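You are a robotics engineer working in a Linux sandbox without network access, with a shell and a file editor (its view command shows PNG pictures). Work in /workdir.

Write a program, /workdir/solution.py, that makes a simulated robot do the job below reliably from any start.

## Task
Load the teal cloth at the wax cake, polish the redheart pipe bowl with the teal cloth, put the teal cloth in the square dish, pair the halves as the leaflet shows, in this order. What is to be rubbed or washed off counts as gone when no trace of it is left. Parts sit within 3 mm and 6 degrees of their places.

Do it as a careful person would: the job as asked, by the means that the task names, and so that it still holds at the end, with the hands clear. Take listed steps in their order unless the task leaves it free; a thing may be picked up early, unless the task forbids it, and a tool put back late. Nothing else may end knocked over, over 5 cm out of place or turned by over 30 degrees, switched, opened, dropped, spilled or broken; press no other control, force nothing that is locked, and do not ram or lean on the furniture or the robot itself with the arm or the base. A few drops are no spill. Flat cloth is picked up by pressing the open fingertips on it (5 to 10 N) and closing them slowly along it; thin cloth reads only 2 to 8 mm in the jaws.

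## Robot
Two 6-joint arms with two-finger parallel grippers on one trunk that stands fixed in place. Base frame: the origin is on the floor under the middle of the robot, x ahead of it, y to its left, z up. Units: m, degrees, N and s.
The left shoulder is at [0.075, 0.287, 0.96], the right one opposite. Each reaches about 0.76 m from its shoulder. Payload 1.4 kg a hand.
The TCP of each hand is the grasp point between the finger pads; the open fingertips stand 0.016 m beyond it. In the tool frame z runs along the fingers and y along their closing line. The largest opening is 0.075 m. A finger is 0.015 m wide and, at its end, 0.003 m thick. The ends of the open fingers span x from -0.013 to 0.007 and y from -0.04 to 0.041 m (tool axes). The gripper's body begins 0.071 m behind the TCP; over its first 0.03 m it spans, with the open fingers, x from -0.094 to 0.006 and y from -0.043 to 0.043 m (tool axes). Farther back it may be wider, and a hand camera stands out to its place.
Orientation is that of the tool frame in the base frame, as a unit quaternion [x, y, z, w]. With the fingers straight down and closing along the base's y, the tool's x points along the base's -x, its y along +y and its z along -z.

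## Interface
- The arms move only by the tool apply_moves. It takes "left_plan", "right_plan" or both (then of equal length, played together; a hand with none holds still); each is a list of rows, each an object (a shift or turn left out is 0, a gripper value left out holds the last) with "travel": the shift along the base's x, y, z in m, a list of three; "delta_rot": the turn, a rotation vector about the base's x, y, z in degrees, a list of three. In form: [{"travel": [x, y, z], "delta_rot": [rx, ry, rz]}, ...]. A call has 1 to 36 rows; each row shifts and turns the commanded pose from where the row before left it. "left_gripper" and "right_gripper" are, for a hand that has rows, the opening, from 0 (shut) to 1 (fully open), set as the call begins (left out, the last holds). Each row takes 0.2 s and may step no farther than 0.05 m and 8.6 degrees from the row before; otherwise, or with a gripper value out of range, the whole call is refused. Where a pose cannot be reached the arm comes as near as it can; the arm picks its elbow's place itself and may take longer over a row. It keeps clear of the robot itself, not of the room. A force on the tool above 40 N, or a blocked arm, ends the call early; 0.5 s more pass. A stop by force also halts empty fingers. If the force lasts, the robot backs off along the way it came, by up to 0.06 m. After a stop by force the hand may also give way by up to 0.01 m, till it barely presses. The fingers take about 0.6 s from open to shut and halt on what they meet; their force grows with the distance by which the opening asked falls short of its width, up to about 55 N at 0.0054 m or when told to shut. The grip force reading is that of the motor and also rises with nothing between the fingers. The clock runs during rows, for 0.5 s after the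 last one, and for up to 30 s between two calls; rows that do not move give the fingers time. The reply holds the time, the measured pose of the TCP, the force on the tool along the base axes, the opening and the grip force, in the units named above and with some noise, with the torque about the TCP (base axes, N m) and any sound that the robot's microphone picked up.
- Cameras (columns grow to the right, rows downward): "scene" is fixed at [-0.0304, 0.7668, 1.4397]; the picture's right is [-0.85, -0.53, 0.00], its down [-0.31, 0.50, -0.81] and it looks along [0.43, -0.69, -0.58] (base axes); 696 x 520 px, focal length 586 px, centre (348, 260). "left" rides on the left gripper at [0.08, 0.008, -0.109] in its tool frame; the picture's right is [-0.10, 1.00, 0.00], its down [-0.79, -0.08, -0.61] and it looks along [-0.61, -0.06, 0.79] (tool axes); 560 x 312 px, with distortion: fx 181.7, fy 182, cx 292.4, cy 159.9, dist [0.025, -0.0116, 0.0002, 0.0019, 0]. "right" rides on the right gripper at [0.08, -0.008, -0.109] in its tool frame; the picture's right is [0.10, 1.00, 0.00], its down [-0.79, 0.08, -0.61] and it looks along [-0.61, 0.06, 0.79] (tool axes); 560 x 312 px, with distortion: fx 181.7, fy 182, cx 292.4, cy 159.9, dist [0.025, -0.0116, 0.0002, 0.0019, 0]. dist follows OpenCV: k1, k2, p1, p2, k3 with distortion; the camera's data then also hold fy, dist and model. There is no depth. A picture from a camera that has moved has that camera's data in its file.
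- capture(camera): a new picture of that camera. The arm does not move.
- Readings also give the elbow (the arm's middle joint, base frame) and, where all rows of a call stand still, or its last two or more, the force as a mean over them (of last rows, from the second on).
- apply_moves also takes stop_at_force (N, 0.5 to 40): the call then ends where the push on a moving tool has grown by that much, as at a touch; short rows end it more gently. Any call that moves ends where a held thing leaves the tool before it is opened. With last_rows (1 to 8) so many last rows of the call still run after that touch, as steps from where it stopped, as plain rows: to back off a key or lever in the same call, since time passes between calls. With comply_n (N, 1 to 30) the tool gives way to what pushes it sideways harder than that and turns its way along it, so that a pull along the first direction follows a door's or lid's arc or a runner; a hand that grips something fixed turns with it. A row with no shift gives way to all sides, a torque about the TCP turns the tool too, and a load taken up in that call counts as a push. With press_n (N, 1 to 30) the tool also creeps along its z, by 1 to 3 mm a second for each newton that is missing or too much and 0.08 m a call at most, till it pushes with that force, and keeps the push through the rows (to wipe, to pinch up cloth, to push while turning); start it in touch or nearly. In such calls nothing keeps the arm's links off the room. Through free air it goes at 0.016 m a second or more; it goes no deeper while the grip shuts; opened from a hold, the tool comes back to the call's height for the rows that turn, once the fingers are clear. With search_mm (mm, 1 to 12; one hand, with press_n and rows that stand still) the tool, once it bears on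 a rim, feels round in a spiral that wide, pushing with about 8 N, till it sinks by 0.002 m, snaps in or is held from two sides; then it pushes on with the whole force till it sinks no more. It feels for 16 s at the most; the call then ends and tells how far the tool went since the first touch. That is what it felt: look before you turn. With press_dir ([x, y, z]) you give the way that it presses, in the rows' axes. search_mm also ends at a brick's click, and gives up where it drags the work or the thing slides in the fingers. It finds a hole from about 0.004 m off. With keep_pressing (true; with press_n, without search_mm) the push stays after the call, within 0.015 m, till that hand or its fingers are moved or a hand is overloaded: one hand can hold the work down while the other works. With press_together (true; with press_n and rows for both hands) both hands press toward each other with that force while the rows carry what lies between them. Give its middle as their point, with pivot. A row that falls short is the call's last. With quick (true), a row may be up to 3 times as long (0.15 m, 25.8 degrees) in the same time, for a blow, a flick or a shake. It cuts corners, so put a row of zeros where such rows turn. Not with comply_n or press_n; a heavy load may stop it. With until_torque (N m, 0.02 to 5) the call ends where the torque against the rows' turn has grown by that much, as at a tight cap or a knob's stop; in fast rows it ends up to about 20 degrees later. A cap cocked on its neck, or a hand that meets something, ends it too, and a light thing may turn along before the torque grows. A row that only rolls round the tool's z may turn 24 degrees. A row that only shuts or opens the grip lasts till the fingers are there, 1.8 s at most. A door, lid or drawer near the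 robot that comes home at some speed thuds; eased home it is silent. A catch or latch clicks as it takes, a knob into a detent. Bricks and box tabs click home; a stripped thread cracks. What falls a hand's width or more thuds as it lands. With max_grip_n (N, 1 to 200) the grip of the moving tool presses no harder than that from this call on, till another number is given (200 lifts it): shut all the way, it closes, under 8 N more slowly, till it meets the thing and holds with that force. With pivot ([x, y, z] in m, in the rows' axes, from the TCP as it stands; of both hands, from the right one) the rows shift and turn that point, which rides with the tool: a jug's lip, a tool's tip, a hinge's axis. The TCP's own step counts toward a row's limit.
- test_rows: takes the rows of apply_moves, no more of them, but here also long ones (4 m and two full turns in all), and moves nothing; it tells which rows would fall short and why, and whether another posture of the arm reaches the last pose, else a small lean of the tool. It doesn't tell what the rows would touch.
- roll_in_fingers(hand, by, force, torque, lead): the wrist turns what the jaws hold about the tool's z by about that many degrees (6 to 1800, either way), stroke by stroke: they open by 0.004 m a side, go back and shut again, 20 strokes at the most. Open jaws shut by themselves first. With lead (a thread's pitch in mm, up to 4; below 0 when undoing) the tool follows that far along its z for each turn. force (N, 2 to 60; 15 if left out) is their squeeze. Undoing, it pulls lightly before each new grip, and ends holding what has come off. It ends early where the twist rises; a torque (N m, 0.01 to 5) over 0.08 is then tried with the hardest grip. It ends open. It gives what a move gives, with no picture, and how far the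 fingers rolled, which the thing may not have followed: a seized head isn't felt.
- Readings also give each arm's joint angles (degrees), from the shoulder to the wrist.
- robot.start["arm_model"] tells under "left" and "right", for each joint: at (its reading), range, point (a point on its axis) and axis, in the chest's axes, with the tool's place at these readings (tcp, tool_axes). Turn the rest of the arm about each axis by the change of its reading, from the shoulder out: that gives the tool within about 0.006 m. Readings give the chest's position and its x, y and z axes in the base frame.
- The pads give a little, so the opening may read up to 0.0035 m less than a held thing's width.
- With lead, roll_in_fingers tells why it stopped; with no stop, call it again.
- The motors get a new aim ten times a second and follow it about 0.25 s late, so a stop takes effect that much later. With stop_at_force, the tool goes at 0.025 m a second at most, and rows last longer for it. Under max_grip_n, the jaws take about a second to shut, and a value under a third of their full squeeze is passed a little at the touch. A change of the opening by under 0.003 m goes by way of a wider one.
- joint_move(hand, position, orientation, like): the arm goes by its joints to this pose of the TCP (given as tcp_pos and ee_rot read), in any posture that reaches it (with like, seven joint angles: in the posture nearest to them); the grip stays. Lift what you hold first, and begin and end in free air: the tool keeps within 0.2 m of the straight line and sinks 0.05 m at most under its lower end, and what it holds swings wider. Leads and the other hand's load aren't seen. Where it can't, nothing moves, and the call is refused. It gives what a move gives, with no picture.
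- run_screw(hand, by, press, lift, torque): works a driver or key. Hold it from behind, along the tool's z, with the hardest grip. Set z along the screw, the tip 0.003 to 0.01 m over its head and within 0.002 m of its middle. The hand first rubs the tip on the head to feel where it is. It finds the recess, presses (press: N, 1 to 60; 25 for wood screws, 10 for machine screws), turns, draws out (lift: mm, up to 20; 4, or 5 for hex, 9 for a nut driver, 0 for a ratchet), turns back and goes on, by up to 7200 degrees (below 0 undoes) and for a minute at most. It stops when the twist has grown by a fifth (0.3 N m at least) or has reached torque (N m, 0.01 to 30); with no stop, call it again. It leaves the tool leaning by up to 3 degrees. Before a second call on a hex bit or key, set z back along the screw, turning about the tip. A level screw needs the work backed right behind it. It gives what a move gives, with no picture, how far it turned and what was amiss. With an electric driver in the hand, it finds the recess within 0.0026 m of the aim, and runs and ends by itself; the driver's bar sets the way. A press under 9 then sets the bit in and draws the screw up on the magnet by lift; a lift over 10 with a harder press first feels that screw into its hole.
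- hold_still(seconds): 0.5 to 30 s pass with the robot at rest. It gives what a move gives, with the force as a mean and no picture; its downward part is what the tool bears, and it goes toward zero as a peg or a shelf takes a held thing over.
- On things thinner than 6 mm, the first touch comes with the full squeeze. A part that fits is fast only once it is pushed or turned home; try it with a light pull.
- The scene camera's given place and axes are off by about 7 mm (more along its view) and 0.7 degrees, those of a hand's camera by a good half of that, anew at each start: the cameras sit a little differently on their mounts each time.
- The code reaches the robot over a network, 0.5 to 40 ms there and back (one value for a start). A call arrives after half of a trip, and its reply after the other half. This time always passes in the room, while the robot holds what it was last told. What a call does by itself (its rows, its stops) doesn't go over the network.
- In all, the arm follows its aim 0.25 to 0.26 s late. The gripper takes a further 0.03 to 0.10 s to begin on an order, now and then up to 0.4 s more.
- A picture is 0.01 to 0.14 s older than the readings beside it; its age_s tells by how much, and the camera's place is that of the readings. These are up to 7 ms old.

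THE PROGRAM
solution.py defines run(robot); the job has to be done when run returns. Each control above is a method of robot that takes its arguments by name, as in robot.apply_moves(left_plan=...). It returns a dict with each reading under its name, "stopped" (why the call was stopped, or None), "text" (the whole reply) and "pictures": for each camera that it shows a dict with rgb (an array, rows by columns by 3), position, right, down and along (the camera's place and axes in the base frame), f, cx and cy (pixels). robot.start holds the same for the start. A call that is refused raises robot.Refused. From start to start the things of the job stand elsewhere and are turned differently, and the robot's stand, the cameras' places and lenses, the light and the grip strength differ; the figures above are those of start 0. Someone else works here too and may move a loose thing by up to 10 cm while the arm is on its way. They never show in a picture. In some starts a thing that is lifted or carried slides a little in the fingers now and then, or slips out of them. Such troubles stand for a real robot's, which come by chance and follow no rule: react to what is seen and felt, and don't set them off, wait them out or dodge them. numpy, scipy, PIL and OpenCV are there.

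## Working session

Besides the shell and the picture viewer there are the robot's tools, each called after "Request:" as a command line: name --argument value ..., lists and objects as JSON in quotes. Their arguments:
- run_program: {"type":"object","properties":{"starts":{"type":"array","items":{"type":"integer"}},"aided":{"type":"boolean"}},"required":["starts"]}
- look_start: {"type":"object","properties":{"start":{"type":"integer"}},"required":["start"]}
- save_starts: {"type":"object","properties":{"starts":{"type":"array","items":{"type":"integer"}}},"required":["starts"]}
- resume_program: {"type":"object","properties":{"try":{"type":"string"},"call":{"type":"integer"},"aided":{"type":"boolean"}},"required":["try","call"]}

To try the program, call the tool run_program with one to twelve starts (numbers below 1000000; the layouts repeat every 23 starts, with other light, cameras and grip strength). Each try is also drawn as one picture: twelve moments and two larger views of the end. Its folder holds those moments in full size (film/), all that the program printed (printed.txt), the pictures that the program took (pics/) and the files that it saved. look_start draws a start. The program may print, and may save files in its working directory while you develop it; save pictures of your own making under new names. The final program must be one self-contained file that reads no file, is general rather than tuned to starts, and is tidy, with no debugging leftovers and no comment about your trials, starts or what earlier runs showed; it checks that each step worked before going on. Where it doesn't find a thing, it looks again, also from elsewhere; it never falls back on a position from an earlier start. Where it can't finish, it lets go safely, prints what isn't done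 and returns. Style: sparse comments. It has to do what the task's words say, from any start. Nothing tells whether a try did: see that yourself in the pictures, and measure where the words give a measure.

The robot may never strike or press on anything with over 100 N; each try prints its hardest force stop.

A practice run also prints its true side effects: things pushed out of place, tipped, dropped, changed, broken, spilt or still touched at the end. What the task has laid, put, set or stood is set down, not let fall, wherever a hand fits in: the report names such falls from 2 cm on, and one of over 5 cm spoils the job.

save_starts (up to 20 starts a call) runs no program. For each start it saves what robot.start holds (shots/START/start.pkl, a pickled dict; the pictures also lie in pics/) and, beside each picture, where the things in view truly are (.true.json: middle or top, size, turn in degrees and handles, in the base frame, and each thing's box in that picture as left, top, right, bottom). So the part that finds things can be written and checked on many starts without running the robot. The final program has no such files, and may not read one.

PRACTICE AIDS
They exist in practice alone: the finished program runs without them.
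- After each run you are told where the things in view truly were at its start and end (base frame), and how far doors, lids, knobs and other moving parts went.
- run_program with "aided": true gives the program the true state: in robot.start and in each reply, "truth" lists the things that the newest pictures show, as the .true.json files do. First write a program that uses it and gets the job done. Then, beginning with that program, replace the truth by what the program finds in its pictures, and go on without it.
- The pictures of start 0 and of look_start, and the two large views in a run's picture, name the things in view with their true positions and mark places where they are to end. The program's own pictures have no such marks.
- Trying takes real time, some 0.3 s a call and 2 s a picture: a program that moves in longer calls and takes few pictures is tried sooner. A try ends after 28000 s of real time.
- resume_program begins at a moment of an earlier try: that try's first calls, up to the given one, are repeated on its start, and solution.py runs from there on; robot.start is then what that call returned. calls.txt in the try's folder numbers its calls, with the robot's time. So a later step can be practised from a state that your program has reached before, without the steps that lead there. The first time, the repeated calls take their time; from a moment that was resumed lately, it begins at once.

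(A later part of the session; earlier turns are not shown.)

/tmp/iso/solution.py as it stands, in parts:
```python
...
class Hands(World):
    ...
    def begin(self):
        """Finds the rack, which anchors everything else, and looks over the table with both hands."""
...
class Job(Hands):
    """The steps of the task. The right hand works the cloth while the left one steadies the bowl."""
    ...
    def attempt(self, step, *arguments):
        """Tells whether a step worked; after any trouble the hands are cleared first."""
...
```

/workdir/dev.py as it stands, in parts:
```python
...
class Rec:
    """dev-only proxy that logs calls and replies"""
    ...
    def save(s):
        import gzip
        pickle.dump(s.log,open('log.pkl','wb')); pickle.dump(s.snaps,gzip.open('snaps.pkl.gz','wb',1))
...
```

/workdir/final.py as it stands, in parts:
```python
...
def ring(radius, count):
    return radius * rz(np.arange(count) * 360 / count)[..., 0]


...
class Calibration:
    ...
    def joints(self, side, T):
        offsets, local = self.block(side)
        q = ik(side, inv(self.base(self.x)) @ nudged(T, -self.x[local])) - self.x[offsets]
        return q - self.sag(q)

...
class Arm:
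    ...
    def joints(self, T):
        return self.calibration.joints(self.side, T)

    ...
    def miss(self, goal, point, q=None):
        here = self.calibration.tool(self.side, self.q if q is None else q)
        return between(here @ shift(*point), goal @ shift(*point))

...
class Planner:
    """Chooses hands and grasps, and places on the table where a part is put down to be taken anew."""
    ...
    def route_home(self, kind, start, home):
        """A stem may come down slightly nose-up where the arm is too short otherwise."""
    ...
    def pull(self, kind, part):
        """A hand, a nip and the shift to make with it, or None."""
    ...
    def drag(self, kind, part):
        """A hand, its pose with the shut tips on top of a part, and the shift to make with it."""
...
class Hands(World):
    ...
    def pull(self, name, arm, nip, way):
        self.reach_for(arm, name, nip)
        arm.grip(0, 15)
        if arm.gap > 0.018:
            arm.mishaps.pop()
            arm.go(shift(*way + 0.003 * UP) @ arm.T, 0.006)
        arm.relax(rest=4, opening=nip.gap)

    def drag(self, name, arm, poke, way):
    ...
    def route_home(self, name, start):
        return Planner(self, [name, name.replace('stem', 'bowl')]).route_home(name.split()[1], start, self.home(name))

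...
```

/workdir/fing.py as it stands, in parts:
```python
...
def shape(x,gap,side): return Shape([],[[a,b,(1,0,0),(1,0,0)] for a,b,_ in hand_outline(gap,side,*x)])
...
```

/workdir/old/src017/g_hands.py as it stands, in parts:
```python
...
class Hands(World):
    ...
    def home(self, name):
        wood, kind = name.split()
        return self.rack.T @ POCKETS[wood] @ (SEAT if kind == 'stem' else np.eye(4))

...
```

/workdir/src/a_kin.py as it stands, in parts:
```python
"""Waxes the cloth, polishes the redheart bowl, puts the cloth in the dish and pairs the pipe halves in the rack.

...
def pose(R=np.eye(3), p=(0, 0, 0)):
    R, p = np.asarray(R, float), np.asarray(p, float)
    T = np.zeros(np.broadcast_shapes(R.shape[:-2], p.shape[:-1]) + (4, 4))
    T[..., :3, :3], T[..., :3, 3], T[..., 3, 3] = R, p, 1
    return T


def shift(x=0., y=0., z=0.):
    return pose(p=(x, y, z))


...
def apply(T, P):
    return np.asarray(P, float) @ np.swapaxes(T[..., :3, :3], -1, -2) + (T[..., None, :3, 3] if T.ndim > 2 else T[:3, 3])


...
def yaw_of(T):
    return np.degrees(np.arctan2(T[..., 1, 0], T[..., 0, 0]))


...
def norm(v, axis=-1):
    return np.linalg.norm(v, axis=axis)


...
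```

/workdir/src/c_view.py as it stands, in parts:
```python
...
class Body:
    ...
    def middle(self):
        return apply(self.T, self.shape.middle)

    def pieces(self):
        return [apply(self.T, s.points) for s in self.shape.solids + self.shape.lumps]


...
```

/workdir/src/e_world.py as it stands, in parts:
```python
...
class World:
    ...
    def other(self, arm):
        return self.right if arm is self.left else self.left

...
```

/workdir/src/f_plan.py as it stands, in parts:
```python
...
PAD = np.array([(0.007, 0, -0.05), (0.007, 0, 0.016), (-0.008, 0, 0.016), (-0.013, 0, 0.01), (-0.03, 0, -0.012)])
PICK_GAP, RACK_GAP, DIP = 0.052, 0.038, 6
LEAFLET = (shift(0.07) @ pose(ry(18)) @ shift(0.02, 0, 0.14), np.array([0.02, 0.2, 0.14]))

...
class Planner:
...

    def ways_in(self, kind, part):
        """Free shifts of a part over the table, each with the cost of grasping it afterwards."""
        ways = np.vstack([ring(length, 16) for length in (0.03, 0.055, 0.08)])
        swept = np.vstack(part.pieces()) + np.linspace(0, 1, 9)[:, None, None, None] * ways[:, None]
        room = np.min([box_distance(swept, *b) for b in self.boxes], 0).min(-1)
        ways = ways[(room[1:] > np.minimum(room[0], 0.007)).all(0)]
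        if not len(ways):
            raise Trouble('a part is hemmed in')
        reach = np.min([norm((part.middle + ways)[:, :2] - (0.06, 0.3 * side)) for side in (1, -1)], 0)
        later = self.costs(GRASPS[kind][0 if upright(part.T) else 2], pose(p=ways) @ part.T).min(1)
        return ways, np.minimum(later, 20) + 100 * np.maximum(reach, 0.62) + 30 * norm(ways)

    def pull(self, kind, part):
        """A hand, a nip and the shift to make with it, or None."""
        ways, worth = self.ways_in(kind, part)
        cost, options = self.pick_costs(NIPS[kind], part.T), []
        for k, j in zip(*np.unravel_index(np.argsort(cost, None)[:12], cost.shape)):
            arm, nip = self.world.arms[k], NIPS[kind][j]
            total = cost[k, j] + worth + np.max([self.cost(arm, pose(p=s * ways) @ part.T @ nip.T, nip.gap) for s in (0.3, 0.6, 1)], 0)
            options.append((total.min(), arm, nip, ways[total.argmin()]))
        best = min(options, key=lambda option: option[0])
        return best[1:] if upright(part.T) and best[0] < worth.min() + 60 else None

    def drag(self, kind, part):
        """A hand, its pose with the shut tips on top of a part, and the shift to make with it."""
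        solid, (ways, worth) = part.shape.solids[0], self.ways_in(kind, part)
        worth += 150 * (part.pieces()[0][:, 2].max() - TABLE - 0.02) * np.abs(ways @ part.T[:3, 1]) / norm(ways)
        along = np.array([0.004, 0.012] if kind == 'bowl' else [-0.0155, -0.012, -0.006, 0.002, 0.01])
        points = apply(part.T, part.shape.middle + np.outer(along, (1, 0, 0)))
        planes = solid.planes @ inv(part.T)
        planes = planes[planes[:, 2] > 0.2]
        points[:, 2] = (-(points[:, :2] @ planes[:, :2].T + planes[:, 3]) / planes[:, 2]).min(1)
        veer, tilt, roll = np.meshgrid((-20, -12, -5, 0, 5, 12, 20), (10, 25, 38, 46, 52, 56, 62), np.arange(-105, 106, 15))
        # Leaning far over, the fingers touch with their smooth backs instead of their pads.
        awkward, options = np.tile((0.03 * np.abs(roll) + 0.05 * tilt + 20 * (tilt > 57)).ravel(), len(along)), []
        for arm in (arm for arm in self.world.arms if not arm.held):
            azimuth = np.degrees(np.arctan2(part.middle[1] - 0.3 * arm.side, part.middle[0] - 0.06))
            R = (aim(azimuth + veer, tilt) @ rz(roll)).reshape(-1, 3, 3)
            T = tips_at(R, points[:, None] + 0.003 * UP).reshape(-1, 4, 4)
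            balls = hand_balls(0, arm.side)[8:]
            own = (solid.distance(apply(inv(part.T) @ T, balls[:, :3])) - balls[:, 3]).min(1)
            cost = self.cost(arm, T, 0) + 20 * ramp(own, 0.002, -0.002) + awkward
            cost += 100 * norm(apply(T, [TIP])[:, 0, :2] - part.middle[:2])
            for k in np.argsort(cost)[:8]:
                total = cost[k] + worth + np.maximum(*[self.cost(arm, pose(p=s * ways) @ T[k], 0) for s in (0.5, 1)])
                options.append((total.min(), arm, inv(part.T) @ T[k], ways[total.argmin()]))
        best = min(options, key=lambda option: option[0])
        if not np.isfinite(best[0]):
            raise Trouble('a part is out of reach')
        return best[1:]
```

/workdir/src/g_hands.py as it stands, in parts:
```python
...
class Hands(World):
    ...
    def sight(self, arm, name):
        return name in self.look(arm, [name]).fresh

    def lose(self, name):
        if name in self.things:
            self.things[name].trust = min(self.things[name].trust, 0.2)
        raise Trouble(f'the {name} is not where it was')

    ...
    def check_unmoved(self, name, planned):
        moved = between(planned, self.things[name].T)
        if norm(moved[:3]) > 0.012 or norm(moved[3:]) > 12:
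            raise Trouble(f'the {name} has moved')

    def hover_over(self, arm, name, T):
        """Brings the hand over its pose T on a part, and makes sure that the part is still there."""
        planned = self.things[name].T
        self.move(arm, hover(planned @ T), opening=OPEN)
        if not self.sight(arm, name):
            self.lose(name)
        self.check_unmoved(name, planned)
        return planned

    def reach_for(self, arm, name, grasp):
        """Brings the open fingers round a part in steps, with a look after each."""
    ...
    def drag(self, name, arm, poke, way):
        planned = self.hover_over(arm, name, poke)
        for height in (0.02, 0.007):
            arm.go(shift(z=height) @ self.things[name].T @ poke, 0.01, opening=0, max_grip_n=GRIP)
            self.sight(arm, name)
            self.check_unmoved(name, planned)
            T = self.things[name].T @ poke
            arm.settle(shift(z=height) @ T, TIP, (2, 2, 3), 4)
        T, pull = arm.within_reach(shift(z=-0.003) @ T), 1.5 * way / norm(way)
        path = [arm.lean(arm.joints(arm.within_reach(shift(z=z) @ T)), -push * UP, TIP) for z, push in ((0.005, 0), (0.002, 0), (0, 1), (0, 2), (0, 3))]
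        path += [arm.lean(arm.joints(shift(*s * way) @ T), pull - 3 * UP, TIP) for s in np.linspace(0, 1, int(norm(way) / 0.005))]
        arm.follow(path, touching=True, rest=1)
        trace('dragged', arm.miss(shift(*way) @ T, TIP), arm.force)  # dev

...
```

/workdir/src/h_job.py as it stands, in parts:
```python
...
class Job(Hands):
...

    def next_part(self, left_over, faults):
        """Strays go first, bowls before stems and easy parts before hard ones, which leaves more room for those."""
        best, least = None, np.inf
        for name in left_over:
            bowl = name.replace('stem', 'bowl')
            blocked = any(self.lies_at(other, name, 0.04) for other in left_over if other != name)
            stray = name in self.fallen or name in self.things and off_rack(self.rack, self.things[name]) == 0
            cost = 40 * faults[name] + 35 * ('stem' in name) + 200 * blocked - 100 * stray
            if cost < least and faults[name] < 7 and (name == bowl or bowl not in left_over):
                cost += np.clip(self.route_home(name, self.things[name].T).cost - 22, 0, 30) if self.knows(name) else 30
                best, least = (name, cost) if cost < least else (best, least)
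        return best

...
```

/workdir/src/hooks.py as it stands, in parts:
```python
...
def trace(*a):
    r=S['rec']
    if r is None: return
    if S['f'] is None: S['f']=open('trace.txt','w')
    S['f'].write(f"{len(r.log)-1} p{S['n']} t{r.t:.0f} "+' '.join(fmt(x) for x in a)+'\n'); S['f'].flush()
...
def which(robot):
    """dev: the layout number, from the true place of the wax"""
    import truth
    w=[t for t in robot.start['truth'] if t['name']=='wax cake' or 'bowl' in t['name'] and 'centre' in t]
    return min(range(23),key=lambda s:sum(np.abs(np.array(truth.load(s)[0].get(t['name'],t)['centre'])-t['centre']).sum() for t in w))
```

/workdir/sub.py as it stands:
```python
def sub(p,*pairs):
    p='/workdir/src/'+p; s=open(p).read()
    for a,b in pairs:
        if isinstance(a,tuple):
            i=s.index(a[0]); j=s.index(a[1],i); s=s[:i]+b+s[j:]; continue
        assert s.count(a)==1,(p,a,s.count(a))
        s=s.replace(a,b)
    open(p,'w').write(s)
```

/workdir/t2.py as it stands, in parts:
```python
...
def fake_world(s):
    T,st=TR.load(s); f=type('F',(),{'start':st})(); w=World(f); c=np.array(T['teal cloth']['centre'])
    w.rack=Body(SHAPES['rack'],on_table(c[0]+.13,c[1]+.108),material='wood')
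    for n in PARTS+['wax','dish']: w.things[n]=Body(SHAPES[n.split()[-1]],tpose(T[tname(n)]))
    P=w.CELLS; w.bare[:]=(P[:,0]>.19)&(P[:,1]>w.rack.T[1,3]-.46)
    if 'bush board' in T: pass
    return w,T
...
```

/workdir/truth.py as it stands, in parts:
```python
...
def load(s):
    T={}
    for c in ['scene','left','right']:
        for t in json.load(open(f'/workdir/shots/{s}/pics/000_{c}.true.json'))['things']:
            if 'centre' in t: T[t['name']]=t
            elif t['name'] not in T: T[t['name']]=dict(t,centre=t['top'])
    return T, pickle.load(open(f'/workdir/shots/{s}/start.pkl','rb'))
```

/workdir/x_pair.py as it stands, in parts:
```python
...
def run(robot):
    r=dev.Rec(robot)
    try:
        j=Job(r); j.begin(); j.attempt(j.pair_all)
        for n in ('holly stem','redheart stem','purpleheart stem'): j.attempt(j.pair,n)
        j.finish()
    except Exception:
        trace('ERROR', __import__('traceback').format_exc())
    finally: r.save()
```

```bash
cd /workdir && cp old/final037.py solution.py; for s in 104 81 58 35; do echo == $s; grep -a " X " runs/038_start$s/trace.txt | grep -v "pull? False" | cut -d' ' -f5- | cut -c1-230; done
```

```text
== 104
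0 aim -17 tilt 57 el 47 seen 1 way -156 -18,-0,25 p 0,0,0 | -17,-1,11 p 0,0,0 | -26,-4,10 p -1,-1,-0 | -38,-9,6 p -1,-9,-0 | -52,-16,10 p -1,-9,-0 | [-0.8 -9.0 -0.0] -6.00 15
1 aim -11 tilt 56 el 37 seen 0 way 180 -11,0,21 p 0,0,0 | -12,-1,12 p 1,0,0 | -22,5,11 p -0,1,3 | -32,-0,5 p -0,1,0 | -45,-5,9 p -0,1,0 | [-0.1 1.0 0.0] -6.00 15
2 aim -13 tilt 57 el 38 seen 0 way -103 -13,0,24 p 0,0,0 | -10,0,14 p 0,0,0 | -12,-8,15 p 1,-1,-0 | -12,-20,14 p 4,-8,-0 | -23,-40,3 p 3,-12,-0 | [3.1 -11.8 -0.0] -8.00 15
0 aim -17 tilt 56 el 44 seen 0 way -127 -18,-1,20 p 0,0,0 | -18,0,11 p -0,1,0 | -23,-5,11 p -0,-0,2 | -32,-12,2 p -1,-1,4 | -42,-29,2 p -3,-1,-0 | [-2.8 -1.4 -0.0] -8.00 15
1 aim -6 tilt 56 el 37 seen 0 way 180 -6,-1,21 p 0,0,0 | -7,1,14 p 1,1,0 | -18,6,14 p -0,2,0 | -29,7,9 p -1,3,5 | -44,1,9 p -4,2,0 | [-4.4 2.4 0.0] -7.00 15
2 aim -9 tilt 56 el 36 seen 0 way -103 -9,2,25 p 0,0,0 | -11,1,14 p 1,1,0 | -9,-9,15 p 3,-4,-0 | -14,-16,14 p 4,-5,-0 | -20,-41,3 p 5,-8,-0 | [5.1 -8.4 -0.0] -9.00 15
0 aim -17 tilt 56 el 48 seen 0 way -149 -17,-1,19 p 0,0,0 | -18,0,12 p 0,0,0 | -24,-3,11 p -1,1,4 | -37,-11,3 p -3,-0,-0 | -51,-18,3 p -3,-0,-0 | [-3.0 -0.4 -0.0] -10.00 15
1 aim 1 tilt 56 el 34 seen 1 way -180 2,0,25 p 0,0,0 | -0,0,15 p 0,0,0 | -11,2,14 p -1,1,-0 | -20,3,12 p -2,1,-0 | -39,-1,8 p -8,1,-0 | [-8.2 0.5 -0.0] -9.00 15
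2 aim 3 tilt 57 el 37 seen 1 way -103 4,-0,29 p 0,0,0 | 1,-2,17 p -0,1,0 | 1,-8,18 p 1,0,0 | -1,-26,11 p 3,-4,7 | -7,-41,3 p 3,-0,0 | [3.1 -0.5 0.0] -12.00 15
== 81
0 aim -17 tilt 56 el 36 seen 0 way -134 -19,1,18 p 0,0,0 | -17,1,12 p 2,0,0 | -26,-4,10 p -0,-0,3 | -33,-9,6 p -2,-3,-0 | -46,-25,3 p -2,-3,-0 | [-2.0 -3.0 -0.0] -5.00 15
1 aim -9 tilt 58 el 38 seen 1 way -180 -10,-0,21 p 2,1,0 | -8,1,17 p 2,1,0 | -18,4,15 p 1,2,0 | -27,0,13 p -0,2,0 | -44,-7,8 p -3,2,-0 | [-4.1 1.8 -0.0] -1.00 15
2 aim -15 tilt 56 el 41 seen 0 way -103 -16,0,21 p 0,0,0 | -16,1,12 p 1,0,0 | -17,-8,13 p 0,-5,-0 | -19,-16,12 p 1,-7,-0 | -25,-35,3 p -4,-15,-0 | [-4.4 -15.2 -0.1] 0.00 15
TROUBLE the purpleheart stem is not where it was
1 aim -4 tilt 56 el 33 seen 0 way -180 -3,-0,24 p 0,0,0 | -2,1,17 p 1,-0,-0 | -12,2,17 p 0,0,0 | -24,2,14 p -2,1,0 | -38,-0,11 p -8,0,0 | [-8.0 0.2 0.0] 0.00 15
pull? True
2 aim 3 tilt 56 el 35 seen 1 way -103 4,1,24 p 0,1,-0 | 2,0,16 p 0,1,-0 | 2,-5,18 p 2,-0,0 | 0,-19,17 p 2,-11,0 | -1,-38,16 p 3,-26,0 | [2.6 -26.0 0.0] 1.00 15
0 aim -17 tilt 56 el 48 seen 1 way -159 -18,-1,19 p 0,0,0 | -17,-1,15 p 0,0,0 | -25,-3,14 p -1,0,-0 | -38,-6,5 p -6,-1,-0 | -53,-13,4 p -6,-1,-0 | [-6.0 -0.8 -0.0] 1.00 15
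1 aim 1 tilt 55 el 38 seen 1 way -180 1,0,25 p 0,0,0 | -0,1,18 p 1,1,0 | -7,1,18 p 0,1,0 | -17,2,16 p -2,1,-0 | -41,-1,4 p -10,-2,-0 | [-10.1 -1.7 -0.0] -3.00 15
2 aim 2 tilt 56 el 45 seen 1 way -103 3,1,27 p 0,0,0 | 2,0,19 p 0,0,0 | 1,-5,20 p 1,-1,0 | -0,-20,20 p 2,-13,-0 | -3,-40,17 p 1,-20,1 | [1.3 -22.0 -0.0] -7.00 15
== 58
0 aim -17 tilt 56 el 40 seen 1 way -156 -18,-0,21 p 0,0,0 | -17,-0,11 p 0,0,0 | -24,-3,11 p -1,-0,-0 | -37,-9,4 p -4,-2,2 | -50,-16,8 p -6,-1,-0 | [-6.0 -1.2 -0.0] -2.00 15
1 aim -6 tilt 56 el 36 seen 1 way 180 -4,1,24 p 0,0,0 | -7,-1,13 p 0,-1,-0 | -15,0,13 p 0,0,0 | -29,-0,9 p -2,-0,2 | -41,-5,8 p -5,-2,-0 | [-4.9 -2.3 -0.0] -5.00 15
2 aim -6 tilt 56 el 41 seen 0 way -103 -8,-1,22 p 0,0,0 | -7,-1,12 p 0,0,0 | -8,-8,13 p 1,0,0 | -8,-20,12 p 2,-10,-0 | -11,-43,9 p 3,-25,8 | [2.7 -34.0 10.9] -16.00 88
TROUBLE the purpleheart stem is not where it was
TROUBLE the purpleheart stem is not where it was
TROUBLE the purpleheart stem is not where it was
TROUBLE the purpleheart stem is not where it was
TROUBLE the purpleheart stem is not where it was
TROUBLE the purpleheart stem is not where it was
== 35
0 aim -17 tilt 56 el 43 seen 1 way -156 -19,-1,19 p 0,0,0 | -18,-1,10 p 0,0,0 | -26,-3,10 p 0,0,0 | -37,-9,4 p -7,1,-0 | -48,-16,9 p -7,1,-0 | [-7.0 0.8 -0.0] 2.00 15
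1 aim -11 tilt 56 el 35 seen 0 way -180 -12,1,22 p 0,0,0 | -12,1,12 p 1,-0,0 | -20,1,13 p 1,1,0 | -29,-4,8 p -1,-0,4 | -43,-8,10 p 0,0,0 | [0.0 0.0 0.0] 3.00 15
2 aim -11 tilt 56 el 35 seen 0 way -103 -13,1,22 p 0,0,0 | -13,-1,12 p 0,0,0 | -13,-8,13 p 2,-1,0 | -16,-18,12 p 2,-2,-0 | -22,-39,2 p 3,-6,-0 | [3.0 -6.0 -0.0] 1.00 15
0 aim -17 tilt 56 el 40 seen 0 way -112 -19,1,21 p 0,0,0 | -20,-0,10 p 0,0,0 | -23,-6,10 p -0,-0,3 | -30,-17,1 p -2,-3,-0 | -36,-33,1 p -3,-3,-0 | [-3.0 -3.0 -0.0] -1.00 15
1 aim -4 tilt 56 el 34 seen 0 way -180 -5,0,23 p 0,0,0 | -5,0,14 p 0,0,0 | -15,4,13 p -0,1,-0 | -27,4,9 p -1,1,4 | -41,-1,9 p -5,1,-0 | [-5.0 0.9 -0.0] 3.00 15
2 aim -1 tilt 55 el 29 seen 0 way -103 -2,1,24 p 0,0,0 | -2,-1,15 p 0,0,0 | -2,-7,16 p 2,-0,0 | -4,-21,15 p 4,-3,3 | -13,-39,2 p 5,-3,0 | [4.9 -3.1 0.0] -1.00 15
0 aim -17 tilt 56 el 48 seen 0 way -133 -17,-1,21 p 0,0,0 | -18,-1,10 p 0,0,0 | -25,-4,8 p -3,-0,7 | -31,-14,7 p -1,1,-0 | -44,-30,1 p -1,1,-0 | [-1.0 1.0 -0.0] 3.00 15
1 aim -11 tilt 59 el 27 seen 0 way -180 -11,1,24 p 0,0,0 | -14,0,12 p 0,0,0 | -28,13,8 p 0,-3,3 | -37,9,8 p -1,-5,-0 | -45,6,13 p -1,-6,-0 | [-1.1 -6.2 -0.0] 15.00 15
2 aim -4 tilt 56 el 33 seen 1 way -103 -3,-1,23 p 0,0,0 | -7,1,13 p 0,1,0 | -7,-10,15 p 2,-3,-0 | -10,-22,13 p 5,-9,-0 | -20,-42,2 p 6,-13,-0 | [5.9 -13.2 -0.0] 14.00 15
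```

```bash
cd /workdir && python - <<'EOF'
from sub import sub
sub('f_plan.py',
("PICK_GAP, RACK_GAP, DIP = 0.052, 0.038, 6\n","PICK_GAP, RACK_GAP, DIP, SLIP = 0.052, 0.038, 6, 3\n"),
("""    def ways_in(self, kind, part):
        \"\"\"Free shifts of a part over the table, each with the cost of grasping it afterwards.\"\"\"
        ways = np.vstack([ring(length, 16) for length in (0.03, 0.055, 0.08)])
""","""    def ways_in(self, kind, part, lengths):
        \"\"\"Free shifts of a part over the table, each with the cost of grasping it afterwards.\"\"\"
        ways = np.vstack([ring(length, 16) for length in lengths]) @ rz(yaw_of(part.T)).T
"""),
("""        ways, worth = self.ways_in(kind, part)
        cost, options""","""        ways, worth = self.ways_in(kind, part, (0.03, 0.055, 0.08))
        cost, options"""),
("""        \"\"\"A hand, its pose with the shut tips on top of a part, and the shift to make with it.\"\"\"
        solid, (ways, worth) = part.shape.solids[0], self.ways_in(kind, part)
        worth += 150 * (part.pieces()[0][:, 2].max() - TABLE - 0.02) * np.abs(ways @ part.T[:3, 1]) / norm(ways)
        along = np.array([0.004, 0.012] if kind == 'bowl' else [-0.0155, -0.012, -0.006, 0.002, 0.01])
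""","""        \"\"\"A hand, its pose with the shut tips on top of a part, and the part's shift. The tips slip, so their stroke is longer.\"\"\"
        solid, (ways, worth) = part.shape.solids[0], self.ways_in(kind, part, (0.012,))
        worth = 8 * worth + 250 * (part.pieces()[0][:, 2].max() - TABLE) * np.abs(ways @ part.T[:3, 1]) / norm(ways)
        along = np.array([0.004, 0.012]) if kind == 'bowl' else np.arange(-0.015, 0.01, 0.003)
"""),
("cost += 100 * norm(apply(T, [TIP])","cost += 450 * norm(apply(T, [TIP])"),
("""            for k in np.argsort(cost)[:8]:
                total = cost[k] + worth + np.maximum(*[self.cost(arm, pose(p=s * ways) @ T[k], 0) for s in (0.5, 1)])
""","""            for k in np.argsort(cost)[:24]:
                total = cost[k] + worth + 0.4 * np.maximum(*[self.cost(arm, pose(p=s * SLIP * ways) @ T[k], 0) for s in (0.5, 1)])
"""))
sub('g_hands.py',
("""pull - 3 * UP, TIP) for s in np.linspace(0, 1, int(norm(way) / 0.005))]""","""pull - 3 * UP, TIP) for s in np.linspace(0, SLIP, 9)]"""),
("""trace('dragged', arm.miss(shift(*way) @ T, TIP), arm.force)""","""trace('dragged', arm.miss(shift(*SLIP * way) @ T, TIP), arm.force)"""),
("""        if not self.sight(arm, name):
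            self.lose(name)
        self.check_unmoved(name, planned)
        return planned
""","""        if not self.sight(arm, name):
            arm.mishaps.append(planned @ T)
            self.lose(name)
        self.check_unmoved(name, planned)
        return planned
"""))
sub('h_job.py',
("""    def next_part(self, left_over, faults):
        \"\"\"Strays go first, bowls before stems and easy parts before hard ones, which leaves more room for those.\"\"\"
""","""    def screens(self, name, other):
        \"\"\"Whether a part in its place would hide another that lies behind the rack.\"\"\"
        if other not in self.things or other.split()[0] == name.split()[0]:
            return False
        x, y, _ = apply(inv(self.home(name)), self.things[other].middle)
        return x > 0.04 and abs(y) < 0.07

    def next_part(self, left_over, faults):
        \"\"\"Strays go first, bowls before stems and easy parts before hard ones, which leaves more room for those.\"\"\"
"""),
("""            cost = 40 * faults[name] + 35 * ('stem' in name) + 200 * blocked - 100 * stray
""","""            screening = any(self.screens(name, other) for other in left_over)
            cost = 40 * faults[name] + 35 * ('stem' in name) + 200 * blocked + 120 * screening - 100 * stray
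"""))
EOF
cat t3.py; python - <<'EOF'
import truth,numpy as np
for s in range(23):
    T=truth.load(s)[0]; c=np.array(T['teal cloth']['centre'])+(.13,.108,0)
    for n,t in T.items():
        if 'pipe' in n:
            p=np.array(t['centre'])-c
            if p[0]>.04 and abs(p[1])<.2: print(s,n,(p[:2]*1e3).round(),t['centre'][:2],t['yaw'])
EOF
```

```text
from top import *
for s,n,gone,d in ((11,'boxwood bowl',PARTS[1:5],(0,0,0)),(12,'purpleheart stem',PARTS[:6]+PARTS[7:],(0,0,0)),(12,'purpleheart stem',PARTS[:6]+PARTS[7:],(.003,0,0)),(12,'purpleheart stem',PARTS[:6]+PARTS[7:],(-.006,-.002,6)),(12,'purpleheart stem',PARTS[:6]+PARTS[7:],(-.015,-.01,15)),(12,'purpleheart stem',PARTS[:6]+PARTS[7:],(-.025,-.02,19))):
    w,T=fake_world(s)
    for g in gone: w.things[g].T=w.home(g)
    w.things[n].T=shift(d[0],d[1])@w.things[n].T@pose(rz(d[2]))
    t=time.time(); p=Planner(w,[n]); arm,poke,way=p.drag(w.things[n],GRASPS[n.split()[1]][0]); G=w.things[n].T@poke
    q=arm.joints(G); B=hand_balls(0,arm.side)
    print(s,arm.name,'way',(way*1e3).round(),'q',q.round(),'tilt',np.degrees(np.arccos(-G[2,2])).round(),'tip',(apply(poke,TIP)*1e3).round(),'cost',p.cost(arm,G[None],0).round(1),'route',Planner(w,[n,n.replace('stem','bowl')]).route_home(n.split()[1],w.things[n].T,w.home(n)).cost,f'{time.time()-t:.1f}s')
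12 purpleheart pipe stem [ 102. -144.] [0.737, 0.016] -2.0
18 purpleheart pipe stem [  62. -151.] [0.647, -0.091] -3.0
22 boxwood pipe bowl [139. 176.] [0.724, 0.236] -174.0
22 holly pipe bowl [ 59. 190.] [0.644, 0.25] -31.0
```

```bash
cd /workdir && cat > t3.py <<'EOF'
from top import *
G12=[p for p in PARTS if p not in ('purpleheart stem','redheart bowl','redheart stem')]
cases=[(12,'purpleheart stem',G12,d) for d in ((0,0,0),(.006,0,0),(-.006,-.002,6),(-.012,0,0),(-.018,-.003,-5),(-.025,-.005,0),(.015,-.015,-25),(0,-.03,70))]
cases+=[(11,'boxwood bowl',PARTS[1:5],(d,0,a)) for d in (.03,.06) for a in (0,90,180)]
for s,n,gone,d in cases:
    w,T=fake_world(s); kind=n.split()[1]
    for g in gone: w.things[g].T=w.home(g)
    w.things[n].T=shift(d[0],d[1])@w.things[n].T@pose(rz(d[2])); part=w.things[n]
    t=time.time(); p=Planner(w,[n]); pull=p.pull(kind,part)
    print(s,(part.middle[:2]*1e3).round(),round(yaw_of(part.T)),'route %.0f'%Planner(w,[n,n.replace('stem','bowl')]).route_home(kind,part.T,w.home(n)).cost,'pull',pull and (pull[2]*1e3).round(),end=' ')
    try: arm,poke,way=p.drag(kind,part)
    except Trouble as e: print(e); continue
    G=part.T@poke; q=arm.joints(G)
    print(arm.name,'way',round(np.degrees(np.arctan2(*(way@part.T[:3,:3])[1::-1]))),'q',q.round(),'tilt',np.degrees(np.arccos(-G[2,2])).round(),'tip',(apply(poke,TIP)*1e3).round(),f'{time.time()-t:.1f}s')
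EOF
python t3.py
```

```text
12 [736.  16.] -2 route inf pull None right way -158 q [ 22.  85.  38.   1.  -2. -91.] tilt 56.0 tip [-14.   0.  15.] 0.4s
12 [742.  16.] -2 route inf pull None right way -158 q [ 22.  88.  32.   4.  -2. -91.] tilt 56.0 tip [-14.   0.  15.] 0.4s
12 [730.  14.] 4 route inf pull None right way 180 q [ 22.  84.  40.   0.  -2. -91.] tilt 56.0 tip [-8.  0. 16.] 0.4s
12 [724.  16.] -2 route inf pull None right way -158 q [ 22.  84.  39.   1.  -2. -91.] tilt 56.0 tip [-2.  0. 18.] 0.5s
12 [718.  13.] -7 route 43 pull None right way -158 q [ 22.  81.  45.  -2.  -1. -91.] tilt 56.0 tip [-2. -0. 18.] 0.5s
12 [711.  11.] -2 route inf pull None right way -135 q [ 22.  79.  46.  -2.  -2. -76.] tilt 56.0 tip [-2. -0. 18.] 0.5s
12 [752.   2.] -27 route inf pull None right way -158 q [ 23.  90.  28.   7. -10. -97.] tilt 56.0 tip [-14.   0.  15.] 0.4s
12 [738. -16.] 68 route inf pull None right way 158 q [ 21.  82.  43.  -1.  -9. -96.] tilt 56.0 tip [-2.  0. 18.] 0.5s
11 [803. 238.] 22 route inf pull None left way 180 q [ -2.  88.  30.   5.   2. 106.] tilt 56.0 tip [ 4.  0. 31.] 0.3s
11 [803. 238.] 112 route inf pull None left way 0 q [-3. 85. 35.  5.  9. 96.] tilt 56.0 tip [ 4. -0. 31.] 0.3s
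11 [803. 238.] -158 route inf pull None left way 0 q [-4. 83. 37.  4.  9. 96.] tilt 56.0 tip [ 4.  0. 31.] 0.3s
11 [833. 238.] 22 route inf pull None a part is out of reach
11 [833. 238.] 112 route inf pull None a part is out of reach
11 [833. 238.] -158 route inf pull None a part is out of reach
```

```bash
cd /workdir && cat > x_far3.py <<'EOF'
import sys; sys.path[:0]=['/workdir','/workdir/src']
import dev, hooks, h_job
def run(robot):
    r=dev.Rec(robot)
    try:
        j=h_job.Job(r); j.begin()
        wood={12:'purpleheart',4:'holly'}[hooks.which(robot)]
        h_job.PARTS=[wood+' bowl',wood+' stem']
        print(j.attempt(j.pair_all))
    finally: r.save()
EOF
cp x_far3.py solution.py
```

```text
(no output)
```

Request:
run_program --starts '[104,81,35,12,27]' --aided true

```text
start 104: the program ran to its end; ended at 1396 s after 679 calls; force stops 0; side effects: none; picture: runs/039_start104/film.png
truly, at the start (base frame, m): teal cloth middle [0.505, 0.052, 0.742], its own corners [[0.458, 0.099, 0.742], [0.467, 0.0, 0.742], [0.551, 0.005, 0.742], [0.542, 0.105, 0.742]], 100% lying open; wax cake middle [0.42, -0.044, 0.755], turned 75.0 degrees; redheart pipe bowl middle [0.464, -0.251, 0.757], turned 37.0 degrees; square dish top [0.3, -0.188, 0.744], turned 104.0 degrees; boxwood pipe bowl middle [0.421, 0.173, 0.757], turned 136.0 degrees; boxwood pipe stem middle [0.427, -0.163, 0.745], turned 19.0 degrees; purpleheart pipe bowl middle [0.412, 0.502, 0.757], turned -149.0 degrees; purpleheart pipe stem middle [0.737, 0.016, 0.745], turned -2.0 degrees; holly pipe bowl middle [0.496, 0.341, 0.757], turned 173.0 degrees; holly pipe stem middle [0.559, -0.05, 0.745], turned 11.0 degrees; ebony pipe bowl middle [0.426, 0.316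, 0.757], turned -175.0 degrees; ebony pipe stem middle [0.651, -0.163, 0.745], turned 3.0 degrees; redheart pipe stem middle [0.689, -0.088, 0.745], turned 1.0 degrees; square dish middle [0.3, -0.188, 0.748], turned 104.0 degrees; small drill bush middle [0.475, 0.539, 0.758], turned -90.0 degrees; small drill bush middle [0.515, 0.539, 0.758], turned -90.0 degrees
truly, at the end (base frame, m): teal cloth middle [0.505, 0.052, 0.742], its own corners [[0.458, 0.099, 0.742], [0.467, 0.0, 0.742], [0.551, 0.005, 0.742], [0.542, 0.105, 0.742]], 100% lying open; wax cake middle [0.42, -0.044, 0.755], turned 75.0 degrees; redheart pipe bowl middle [0.464, -0.251, 0.757], turned 37.0 degrees; square dish top [0.3, -0.188, 0.744], turned 104.0 degrees; boxwood pipe bowl middle [0.421, 0.173, 0.757], turned 136.0 degrees; boxwood pipe stem middle [0.427, -0.163, 0.745], turned 19.0 degrees; purpleheart pipe bowl middle [0.635, 0.222, 0.767], turned 0.0 degrees; purpleheart pipe stem middle [0.697, 0.017, 0.751], turned 177.0 degrees; holly pipe bowl middle [0.496, 0.341, 0.757], turned 173.0 degrees; holly pipe stem middle [0.559, -0.05, 0.745], turned 11.0 degrees; ebony pipe bowl middle [0.426, 0.316, 0.757], turned -175.0 degrees; ebony pipe stem middle [0.651, -0.163, 0.745], turned 3.0 degrees; redheart pipe stem middle [0.689, -0.088, 0.745], turned 1.0 degrees; leaflet middle [0.836, 0.284, 0.873], turned -89.0 degrees; square dish middle [0.3, -0.188, 0.748], turned 104.0 degrees; thumb nut middle [0.617, 0.535, 0.769], turned -90.0 degrees
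Setback: the purpleheart stem was not found.
Setback: the purpleheart stem was not found.
Setback: the purpleheart stem was not found.
Setback: the purpleheart stem was not found.
Setback: the purpleheart stem was not found.
Setback: the purpleheart stem was not found.
Setback: the purpleheart stem was not found.
Setback: these are not in their places: purpleheart stem.
False

start 81: the program ran to its end; ended at 1639 s after 976 calls; force stops 1, the hardest at 40 N; side effects: none; picture: runs/039_start81/film.png
truly, at the start (base frame, m): teal cloth middle [0.505, 0.052, 0.742], its own corners [[0.458, 0.099, 0.742], [0.467, 0.0, 0.742], [0.551, 0.005, 0.742], [0.542, 0.105, 0.742]], 100% lying open; wax cake middle [0.42, -0.044, 0.755], turned 75.0 degrees; redheart pipe bowl middle [0.464, -0.251, 0.757], turned 37.0 degrees; square dish top [0.3, -0.188, 0.744], turned 104.0 degrees; boxwood pipe bowl middle [0.421, 0.173, 0.757], turned 136.0 degrees; boxwood pipe stem middle [0.427, -0.163, 0.745], turned 19.0 degrees; purpleheart pipe bowl middle [0.412, 0.502, 0.757], turned -149.0 degrees; purpleheart pipe stem middle [0.737, 0.016, 0.745], turned -2.0 degrees; holly pipe bowl middle [0.496, 0.341, 0.757], turned 173.0 degrees; holly pipe stem middle [0.559, -0.05, 0.745], turned 11.0 degrees; ebony pipe bowl middle [0.426, 0.316, 0.757], turned -175.0 degrees; ebony pipe stem middle [0.651, -0.163, 0.745], turned 3.0 degrees; redheart pipe stem middle [0.689, -0.088, 0.745], turned 1.0 degrees; square dish middle [0.3, -0.188, 0.748], turned 104.0 degrees
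truly, at the end (base frame, m): teal cloth middle [0.505, 0.052, 0.742], its own corners [[0.458, 0.099, 0.742], [0.467, 0.0, 0.742], [0.551, 0.005, 0.742], [0.542, 0.105, 0.742]], 100% lying open; wax cake middle [0.42, -0.044, 0.755], turned 75.0 degrees; redheart pipe bowl middle [0.464, -0.251, 0.757], turned 37.0 degrees; square dish top [0.3, -0.188, 0.744], turned 104.0 degrees; boxwood pipe bowl middle [0.421, 0.173, 0.757], turned 136.0 degrees; boxwood pipe stem middle [0.427, -0.163, 0.745], turned 19.0 degrees; purpleheart pipe bowl middle [0.635, 0.222, 0.767], turned -1.0 degrees; purpleheart pipe stem middle [0.763, -0.018, 0.745], turned -39.0 degrees; holly pipe bowl middle [0.496, 0.341, 0.757], turned 173.0 degrees; holly pipe stem middle [0.559, -0.05, 0.745], turned 11.0 degrees; ebony pipe bowl middle [0.426, 0.316, 0.757], turned -175.0 degrees; ebony pipe stem middle [0.651, -0.163, 0.745], turned 3.0 degrees; redheart pipe stem middle [0.689, -0.088, 0.745], turned 1.0 degrees; leaflet middle [0.836, 0.284, 0.873], turned -89.0 degrees; square dish middle [0.3, -0.188, 0.748], turned 104.0 degrees; thumb nut middle [0.617, 0.535, 0.769], turned -90.0 degrees
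Setback: the purpleheart stem did not get to its place.
Setback: the purpleheart stem did not get to its place.
Setback: the right arm was stopped: stopped in row 11 (right hand): the force on the tool passed its limit at 40 N (the readings are from after the stop); the commanded pose is now the measured one.
Setback: the purpleheart stem did not get to its place.
Setback: the purpleheart stem did not get to its place.
Setback: the purpleheart stem did not get to its place.
Setback: the purpleheart stem did not get to its place.
Setback: these are not in their places: purpleheart stem.
False

start 35: the program ran to its end; ended at 1140 s after 607 calls; force stops 0; side effects: none; picture: runs/039_start35/film.png
truly, at the start (base frame, m): teal cloth middle [0.505, 0.052, 0.742], its own corners [[0.458, 0.099, 0.742], [0.467, 0.0, 0.742], [0.551, 0.005, 0.742], [0.542, 0.105, 0.742]], 100% lying open; wax cake middle [0.42, -0.044, 0.755], turned 75.0 degrees; redheart pipe bowl middle [0.464, -0.251, 0.757], turned 37.0 degrees; square dish top [0.3, -0.188, 0.744], turned 104.0 degrees; boxwood pipe bowl middle [0.421, 0.173, 0.757], turned 136.0 degrees; boxwood pipe stem middle [0.427, -0.163, 0.745], turned 19.0 degrees; purpleheart pipe bowl middle [0.412, 0.502, 0.757], turned -149.0 degrees; purpleheart pipe stem middle [0.737, 0.016, 0.745], turned -2.0 degrees; holly pipe bowl middle [0.496, 0.341, 0.757], turned 173.0 degrees; holly pipe stem middle [0.559, -0.05, 0.745], turned 11.0 degrees; ebony pipe bowl middle [0.426, 0.316, 0.757], turned -175.0 degrees; ebony pipe stem middle [0.651, -0.163, 0.745], turned 3.0 degrees; redheart pipe stem middle [0.689, -0.088, 0.745], turned 1.0 degrees; square dish middle [0.3, -0.188, 0.748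], turned 104.0 degrees
truly, at the end (base frame, m): teal cloth middle [0.505, 0.052, 0.742], its own corners [[0.458, 0.099, 0.742], [0.467, 0.0, 0.742], [0.551, 0.005, 0.742], [0.542, 0.105, 0.742]], 100% lying open; wax cake middle [0.42, -0.044, 0.755], turned 75.0 degrees; redheart pipe bowl middle [0.464, -0.251, 0.757], turned 37.0 degrees; square dish top [0.3, -0.188, 0.744], turned 104.0 degrees; boxwood pipe bowl middle [0.421, 0.173, 0.757], turned 136.0 degrees; boxwood pipe stem middle [0.427, -0.163, 0.745], turned 19.0 degrees; purpleheart pipe bowl middle [0.635, 0.222, 0.767], turned 0.0 degrees; purpleheart pipe stem middle [0.711, 0.027, 0.745], turned 26.0 degrees; holly pipe bowl middle [0.479, 0.288, 0.757], turned 178.0 degrees; holly pipe stem middle [0.559, -0.05, 0.745], turned 11.0 degrees; ebony pipe bowl middle [0.426, 0.316, 0.757], turned -175.0 degrees; ebony pipe stem middle [0.651, -0.163, 0.745], turned 3.0 degrees; redheart pipe stem middle [0.689, -0.088, 0.745], turned 1.0 degrees; leaflet middle [0.836, 0.284, 0.873], turned -89.0 degrees; square dish middle [0.3, -0.188, 0.748], turned 104.0 degrees; thumb nut middle [0.617, 0.535, 0.769], turned -90.0 degrees
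Setback: the purpleheart stem is not where it was.
Setback: the purpleheart stem is not where it was.
Setback: the purpleheart stem was not found.
Setback: the purpleheart stem was not found.
Setback: the purpleheart stem was not found.
Setback: the purpleheart stem was not found.
Setback: the purpleheart stem was not found.
Setback: these are not in their places: purpleheart stem.
False

start 12: the program ran to its end; ended at 741 s after 362 calls; force stops 0; side effects: none; picture: runs/039_start12/film.png
truly, at the start (base frame, m): teal cloth middle [0.505, 0.052, 0.742], its own corners [[0.458, 0.099, 0.742], [0.467, 0.0, 0.742], [0.551, 0.005, 0.742], [0.542, 0.105, 0.742]], 100% lying open; wax cake middle [0.42, -0.044, 0.755], turned 75.0 degrees; redheart pipe bowl middle [0.464, -0.251, 0.757], turned 37.0 degrees; square dish top [0.3, -0.188, 0.744], turned 104.0 degrees; boxwood pipe bowl middle [0.421, 0.173, 0.757], turned 136.0 degrees; boxwood pipe stem middle [0.427, -0.163, 0.745], turned 19.0 degrees; purpleheart pipe bowl middle [0.412, 0.502, 0.757], turned -149.0 degrees; purpleheart pipe stem middle [0.737, 0.016, 0.745], turned -2.0 degrees; holly pipe bowl middle [0.496, 0.341, 0.757], turned 173.0 degrees; holly pipe stem middle [0.559, -0.05, 0.745], turned 11.0 degrees; ebony pipe bowl middle [0.426, 0.316, 0.757], turned -175.0 degrees; ebony pipe stem middle [0.651, -0.163, 0.745], turned 3.0 degrees; redheart pipe stem middle [0.689, -0.088, 0.745], turned 1.0 degrees; square dish middle [0.3, -0.188, 0.748], turned 104.0 degrees
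truly, at the end (base frame, m): teal cloth middle [0.505, 0.052, 0.742], its own corners [[0.458, 0.099, 0.742], [0.467, 0.0, 0.742], [0.551, 0.005, 0.742], [0.542, 0.105, 0.742]], 100% lying open; wax cake middle [0.42, -0.044, 0.755], turned 75.0 degrees; redheart pipe bowl middle [0.464, -0.251, 0.757], turned 37.0 degrees; square dish top [0.3, -0.188, 0.744], turned 104.0 degrees; boxwood pipe bowl middle [0.421, 0.173, 0.757], turned 136.0 degrees; boxwood pipe stem middle [0.427, -0.163, 0.745], turned 19.0 degrees; purpleheart pipe bowl middle [0.636, 0.221, 0.767], turned 0.0 degrees; purpleheart pipe stem middle [0.693, -0.026, 0.745], turned 176.0 degrees; holly pipe bowl middle [0.52, 0.257, 0.757], turned 173.0 degrees; holly pipe stem middle [0.559, -0.05, 0.745], turned 11.0 degrees; ebony pipe bowl middle [0.426, 0.316, 0.757], turned -175.0 degrees; ebony pipe stem middle [0.651, -0.163, 0.745], turned 3.0 degrees; redheart pipe stem middle [0.689, -0.088, 0.745], turned 1.0 degrees; leaflet middle [0.836, 0.284, 0.873], turned -89.0 degrees; square dish middle [0.3, -0.188, 0.748], turned 104.0 degrees; thumb nut middle [0.617, 0.535, 0.769], turned -90.0 degrees
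Setback: the purpleheart stem is not where it was.
Setback: the purpleheart stem is not where it was.
Setback: the purpleheart stem was not found.
Setback: the purpleheart stem is not where it was.
Setback: the purpleheart stem is not where it was.
Setback: the purpleheart stem is not where it was.
Setback: the fingers did not get round the purpleheart stem.
Setback: these are not in their places: purpleheart stem.
False

start 27: the program ran to its end; ended at 187 s after 117 calls; force stops 0; side effects: none; picture: runs/039_start27/film.png
truly, at the start (base frame, m): teal cloth middle [0.455, -0.048, 0.742], its own corners [[0.408, -0.001, 0.742], [0.417, -0.1, 0.742], [0.501, -0.094, 0.742], [0.492, 0.005, 0.742]], 100% lying open; wax cake middle [0.371, -0.106, 0.755], turned 14.0 degrees; redheart pipe bowl middle [0.523, -0.348, 0.757], turned -25.0 degrees; square dish top [0.255, -0.246, 0.744], turned -116.0 degrees; boxwood pipe bowl middle [0.481, 0.207, 0.757], turned -63.0 degrees; boxwood pipe stem middle [0.372, -0.263, 0.745], turned -8.0 degrees; purpleheart pipe bowl middle [0.387, 0.242, 0.757], turned 116.0 degrees; purpleheart pipe stem middle [0.591, -0.184, 0.745], turned -14.0 degrees; holly pipe bowl middle [0.552, 0.375, 0.757], turned -75.0 degrees; holly pipe stem middle [0.472, -0.133, 0.745], turned 28.0 degrees; ebony pipe bowl middle [0.389, 0.155, 0.757], turned 73.0 degrees; ebony pipe stem middle [0.609, -0.259, 0.745], turned -19.0 degrees; redheart pipe stem middle [0.466, -0.24, 0.745], turned 25.0 degrees; small drill bush middle [0.425, 0.439, 0.758], turned -90.0 degrees; small drill bush middle [0.425, 0.481, 0.758], turned -90.0 degrees; small drill bush middle [0.465, 0.439, 0.758], turned -90.0 degrees
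truly, at the end (base frame, m): teal cloth middle [0.455, -0.048, 0.742], its own corners [[0.408, -0.001, 0.742], [0.417, -0.1, 0.742], [0.501, -0.094, 0.742], [0.492, 0.005, 0.742]], 100% lying open; wax cake middle [0.371, -0.106, 0.755], turned 14.0 degrees; redheart pipe bowl middle [0.523, -0.348, 0.757], turned -25.0 degrees; square dish top [0.255, -0.246, 0.744], turned -116.0 degrees; boxwood pipe bowl middle [0.481, 0.207, 0.757], turned -63.0 degrees; boxwood pipe stem middle [0.372, -0.263, 0.745], turned -8.0 degrees; purpleheart pipe bowl middle [0.387, 0.242, 0.757], turned 116.0 degrees; purpleheart pipe stem middle [0.591, -0.184, 0.745], turned -14.0 degrees; holly pipe bowl middle [0.585, 0.06, 0.767], turned -1.0 degrees; holly pipe stem middle [0.585, 0.059, 0.784], turned 0.0 degrees; ebony pipe bowl middle [0.389, 0.155, 0.757], turned 73.0 degrees; ebony pipe stem middle [0.609, -0.259, 0.745], turned -19.0 degrees; redheart pipe stem middle [0.466, -0.24, 0.745], turned 25.0 degrees; square dish middle [0.255, -0.246, 0.748], turned -116.0 degrees; leaflet middle [0.764, -0.036, 0.873], turned -93.0 degrees; thumb nut middle [0.567, 0.435, 0.769], turned -90.0 degrees
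True
```

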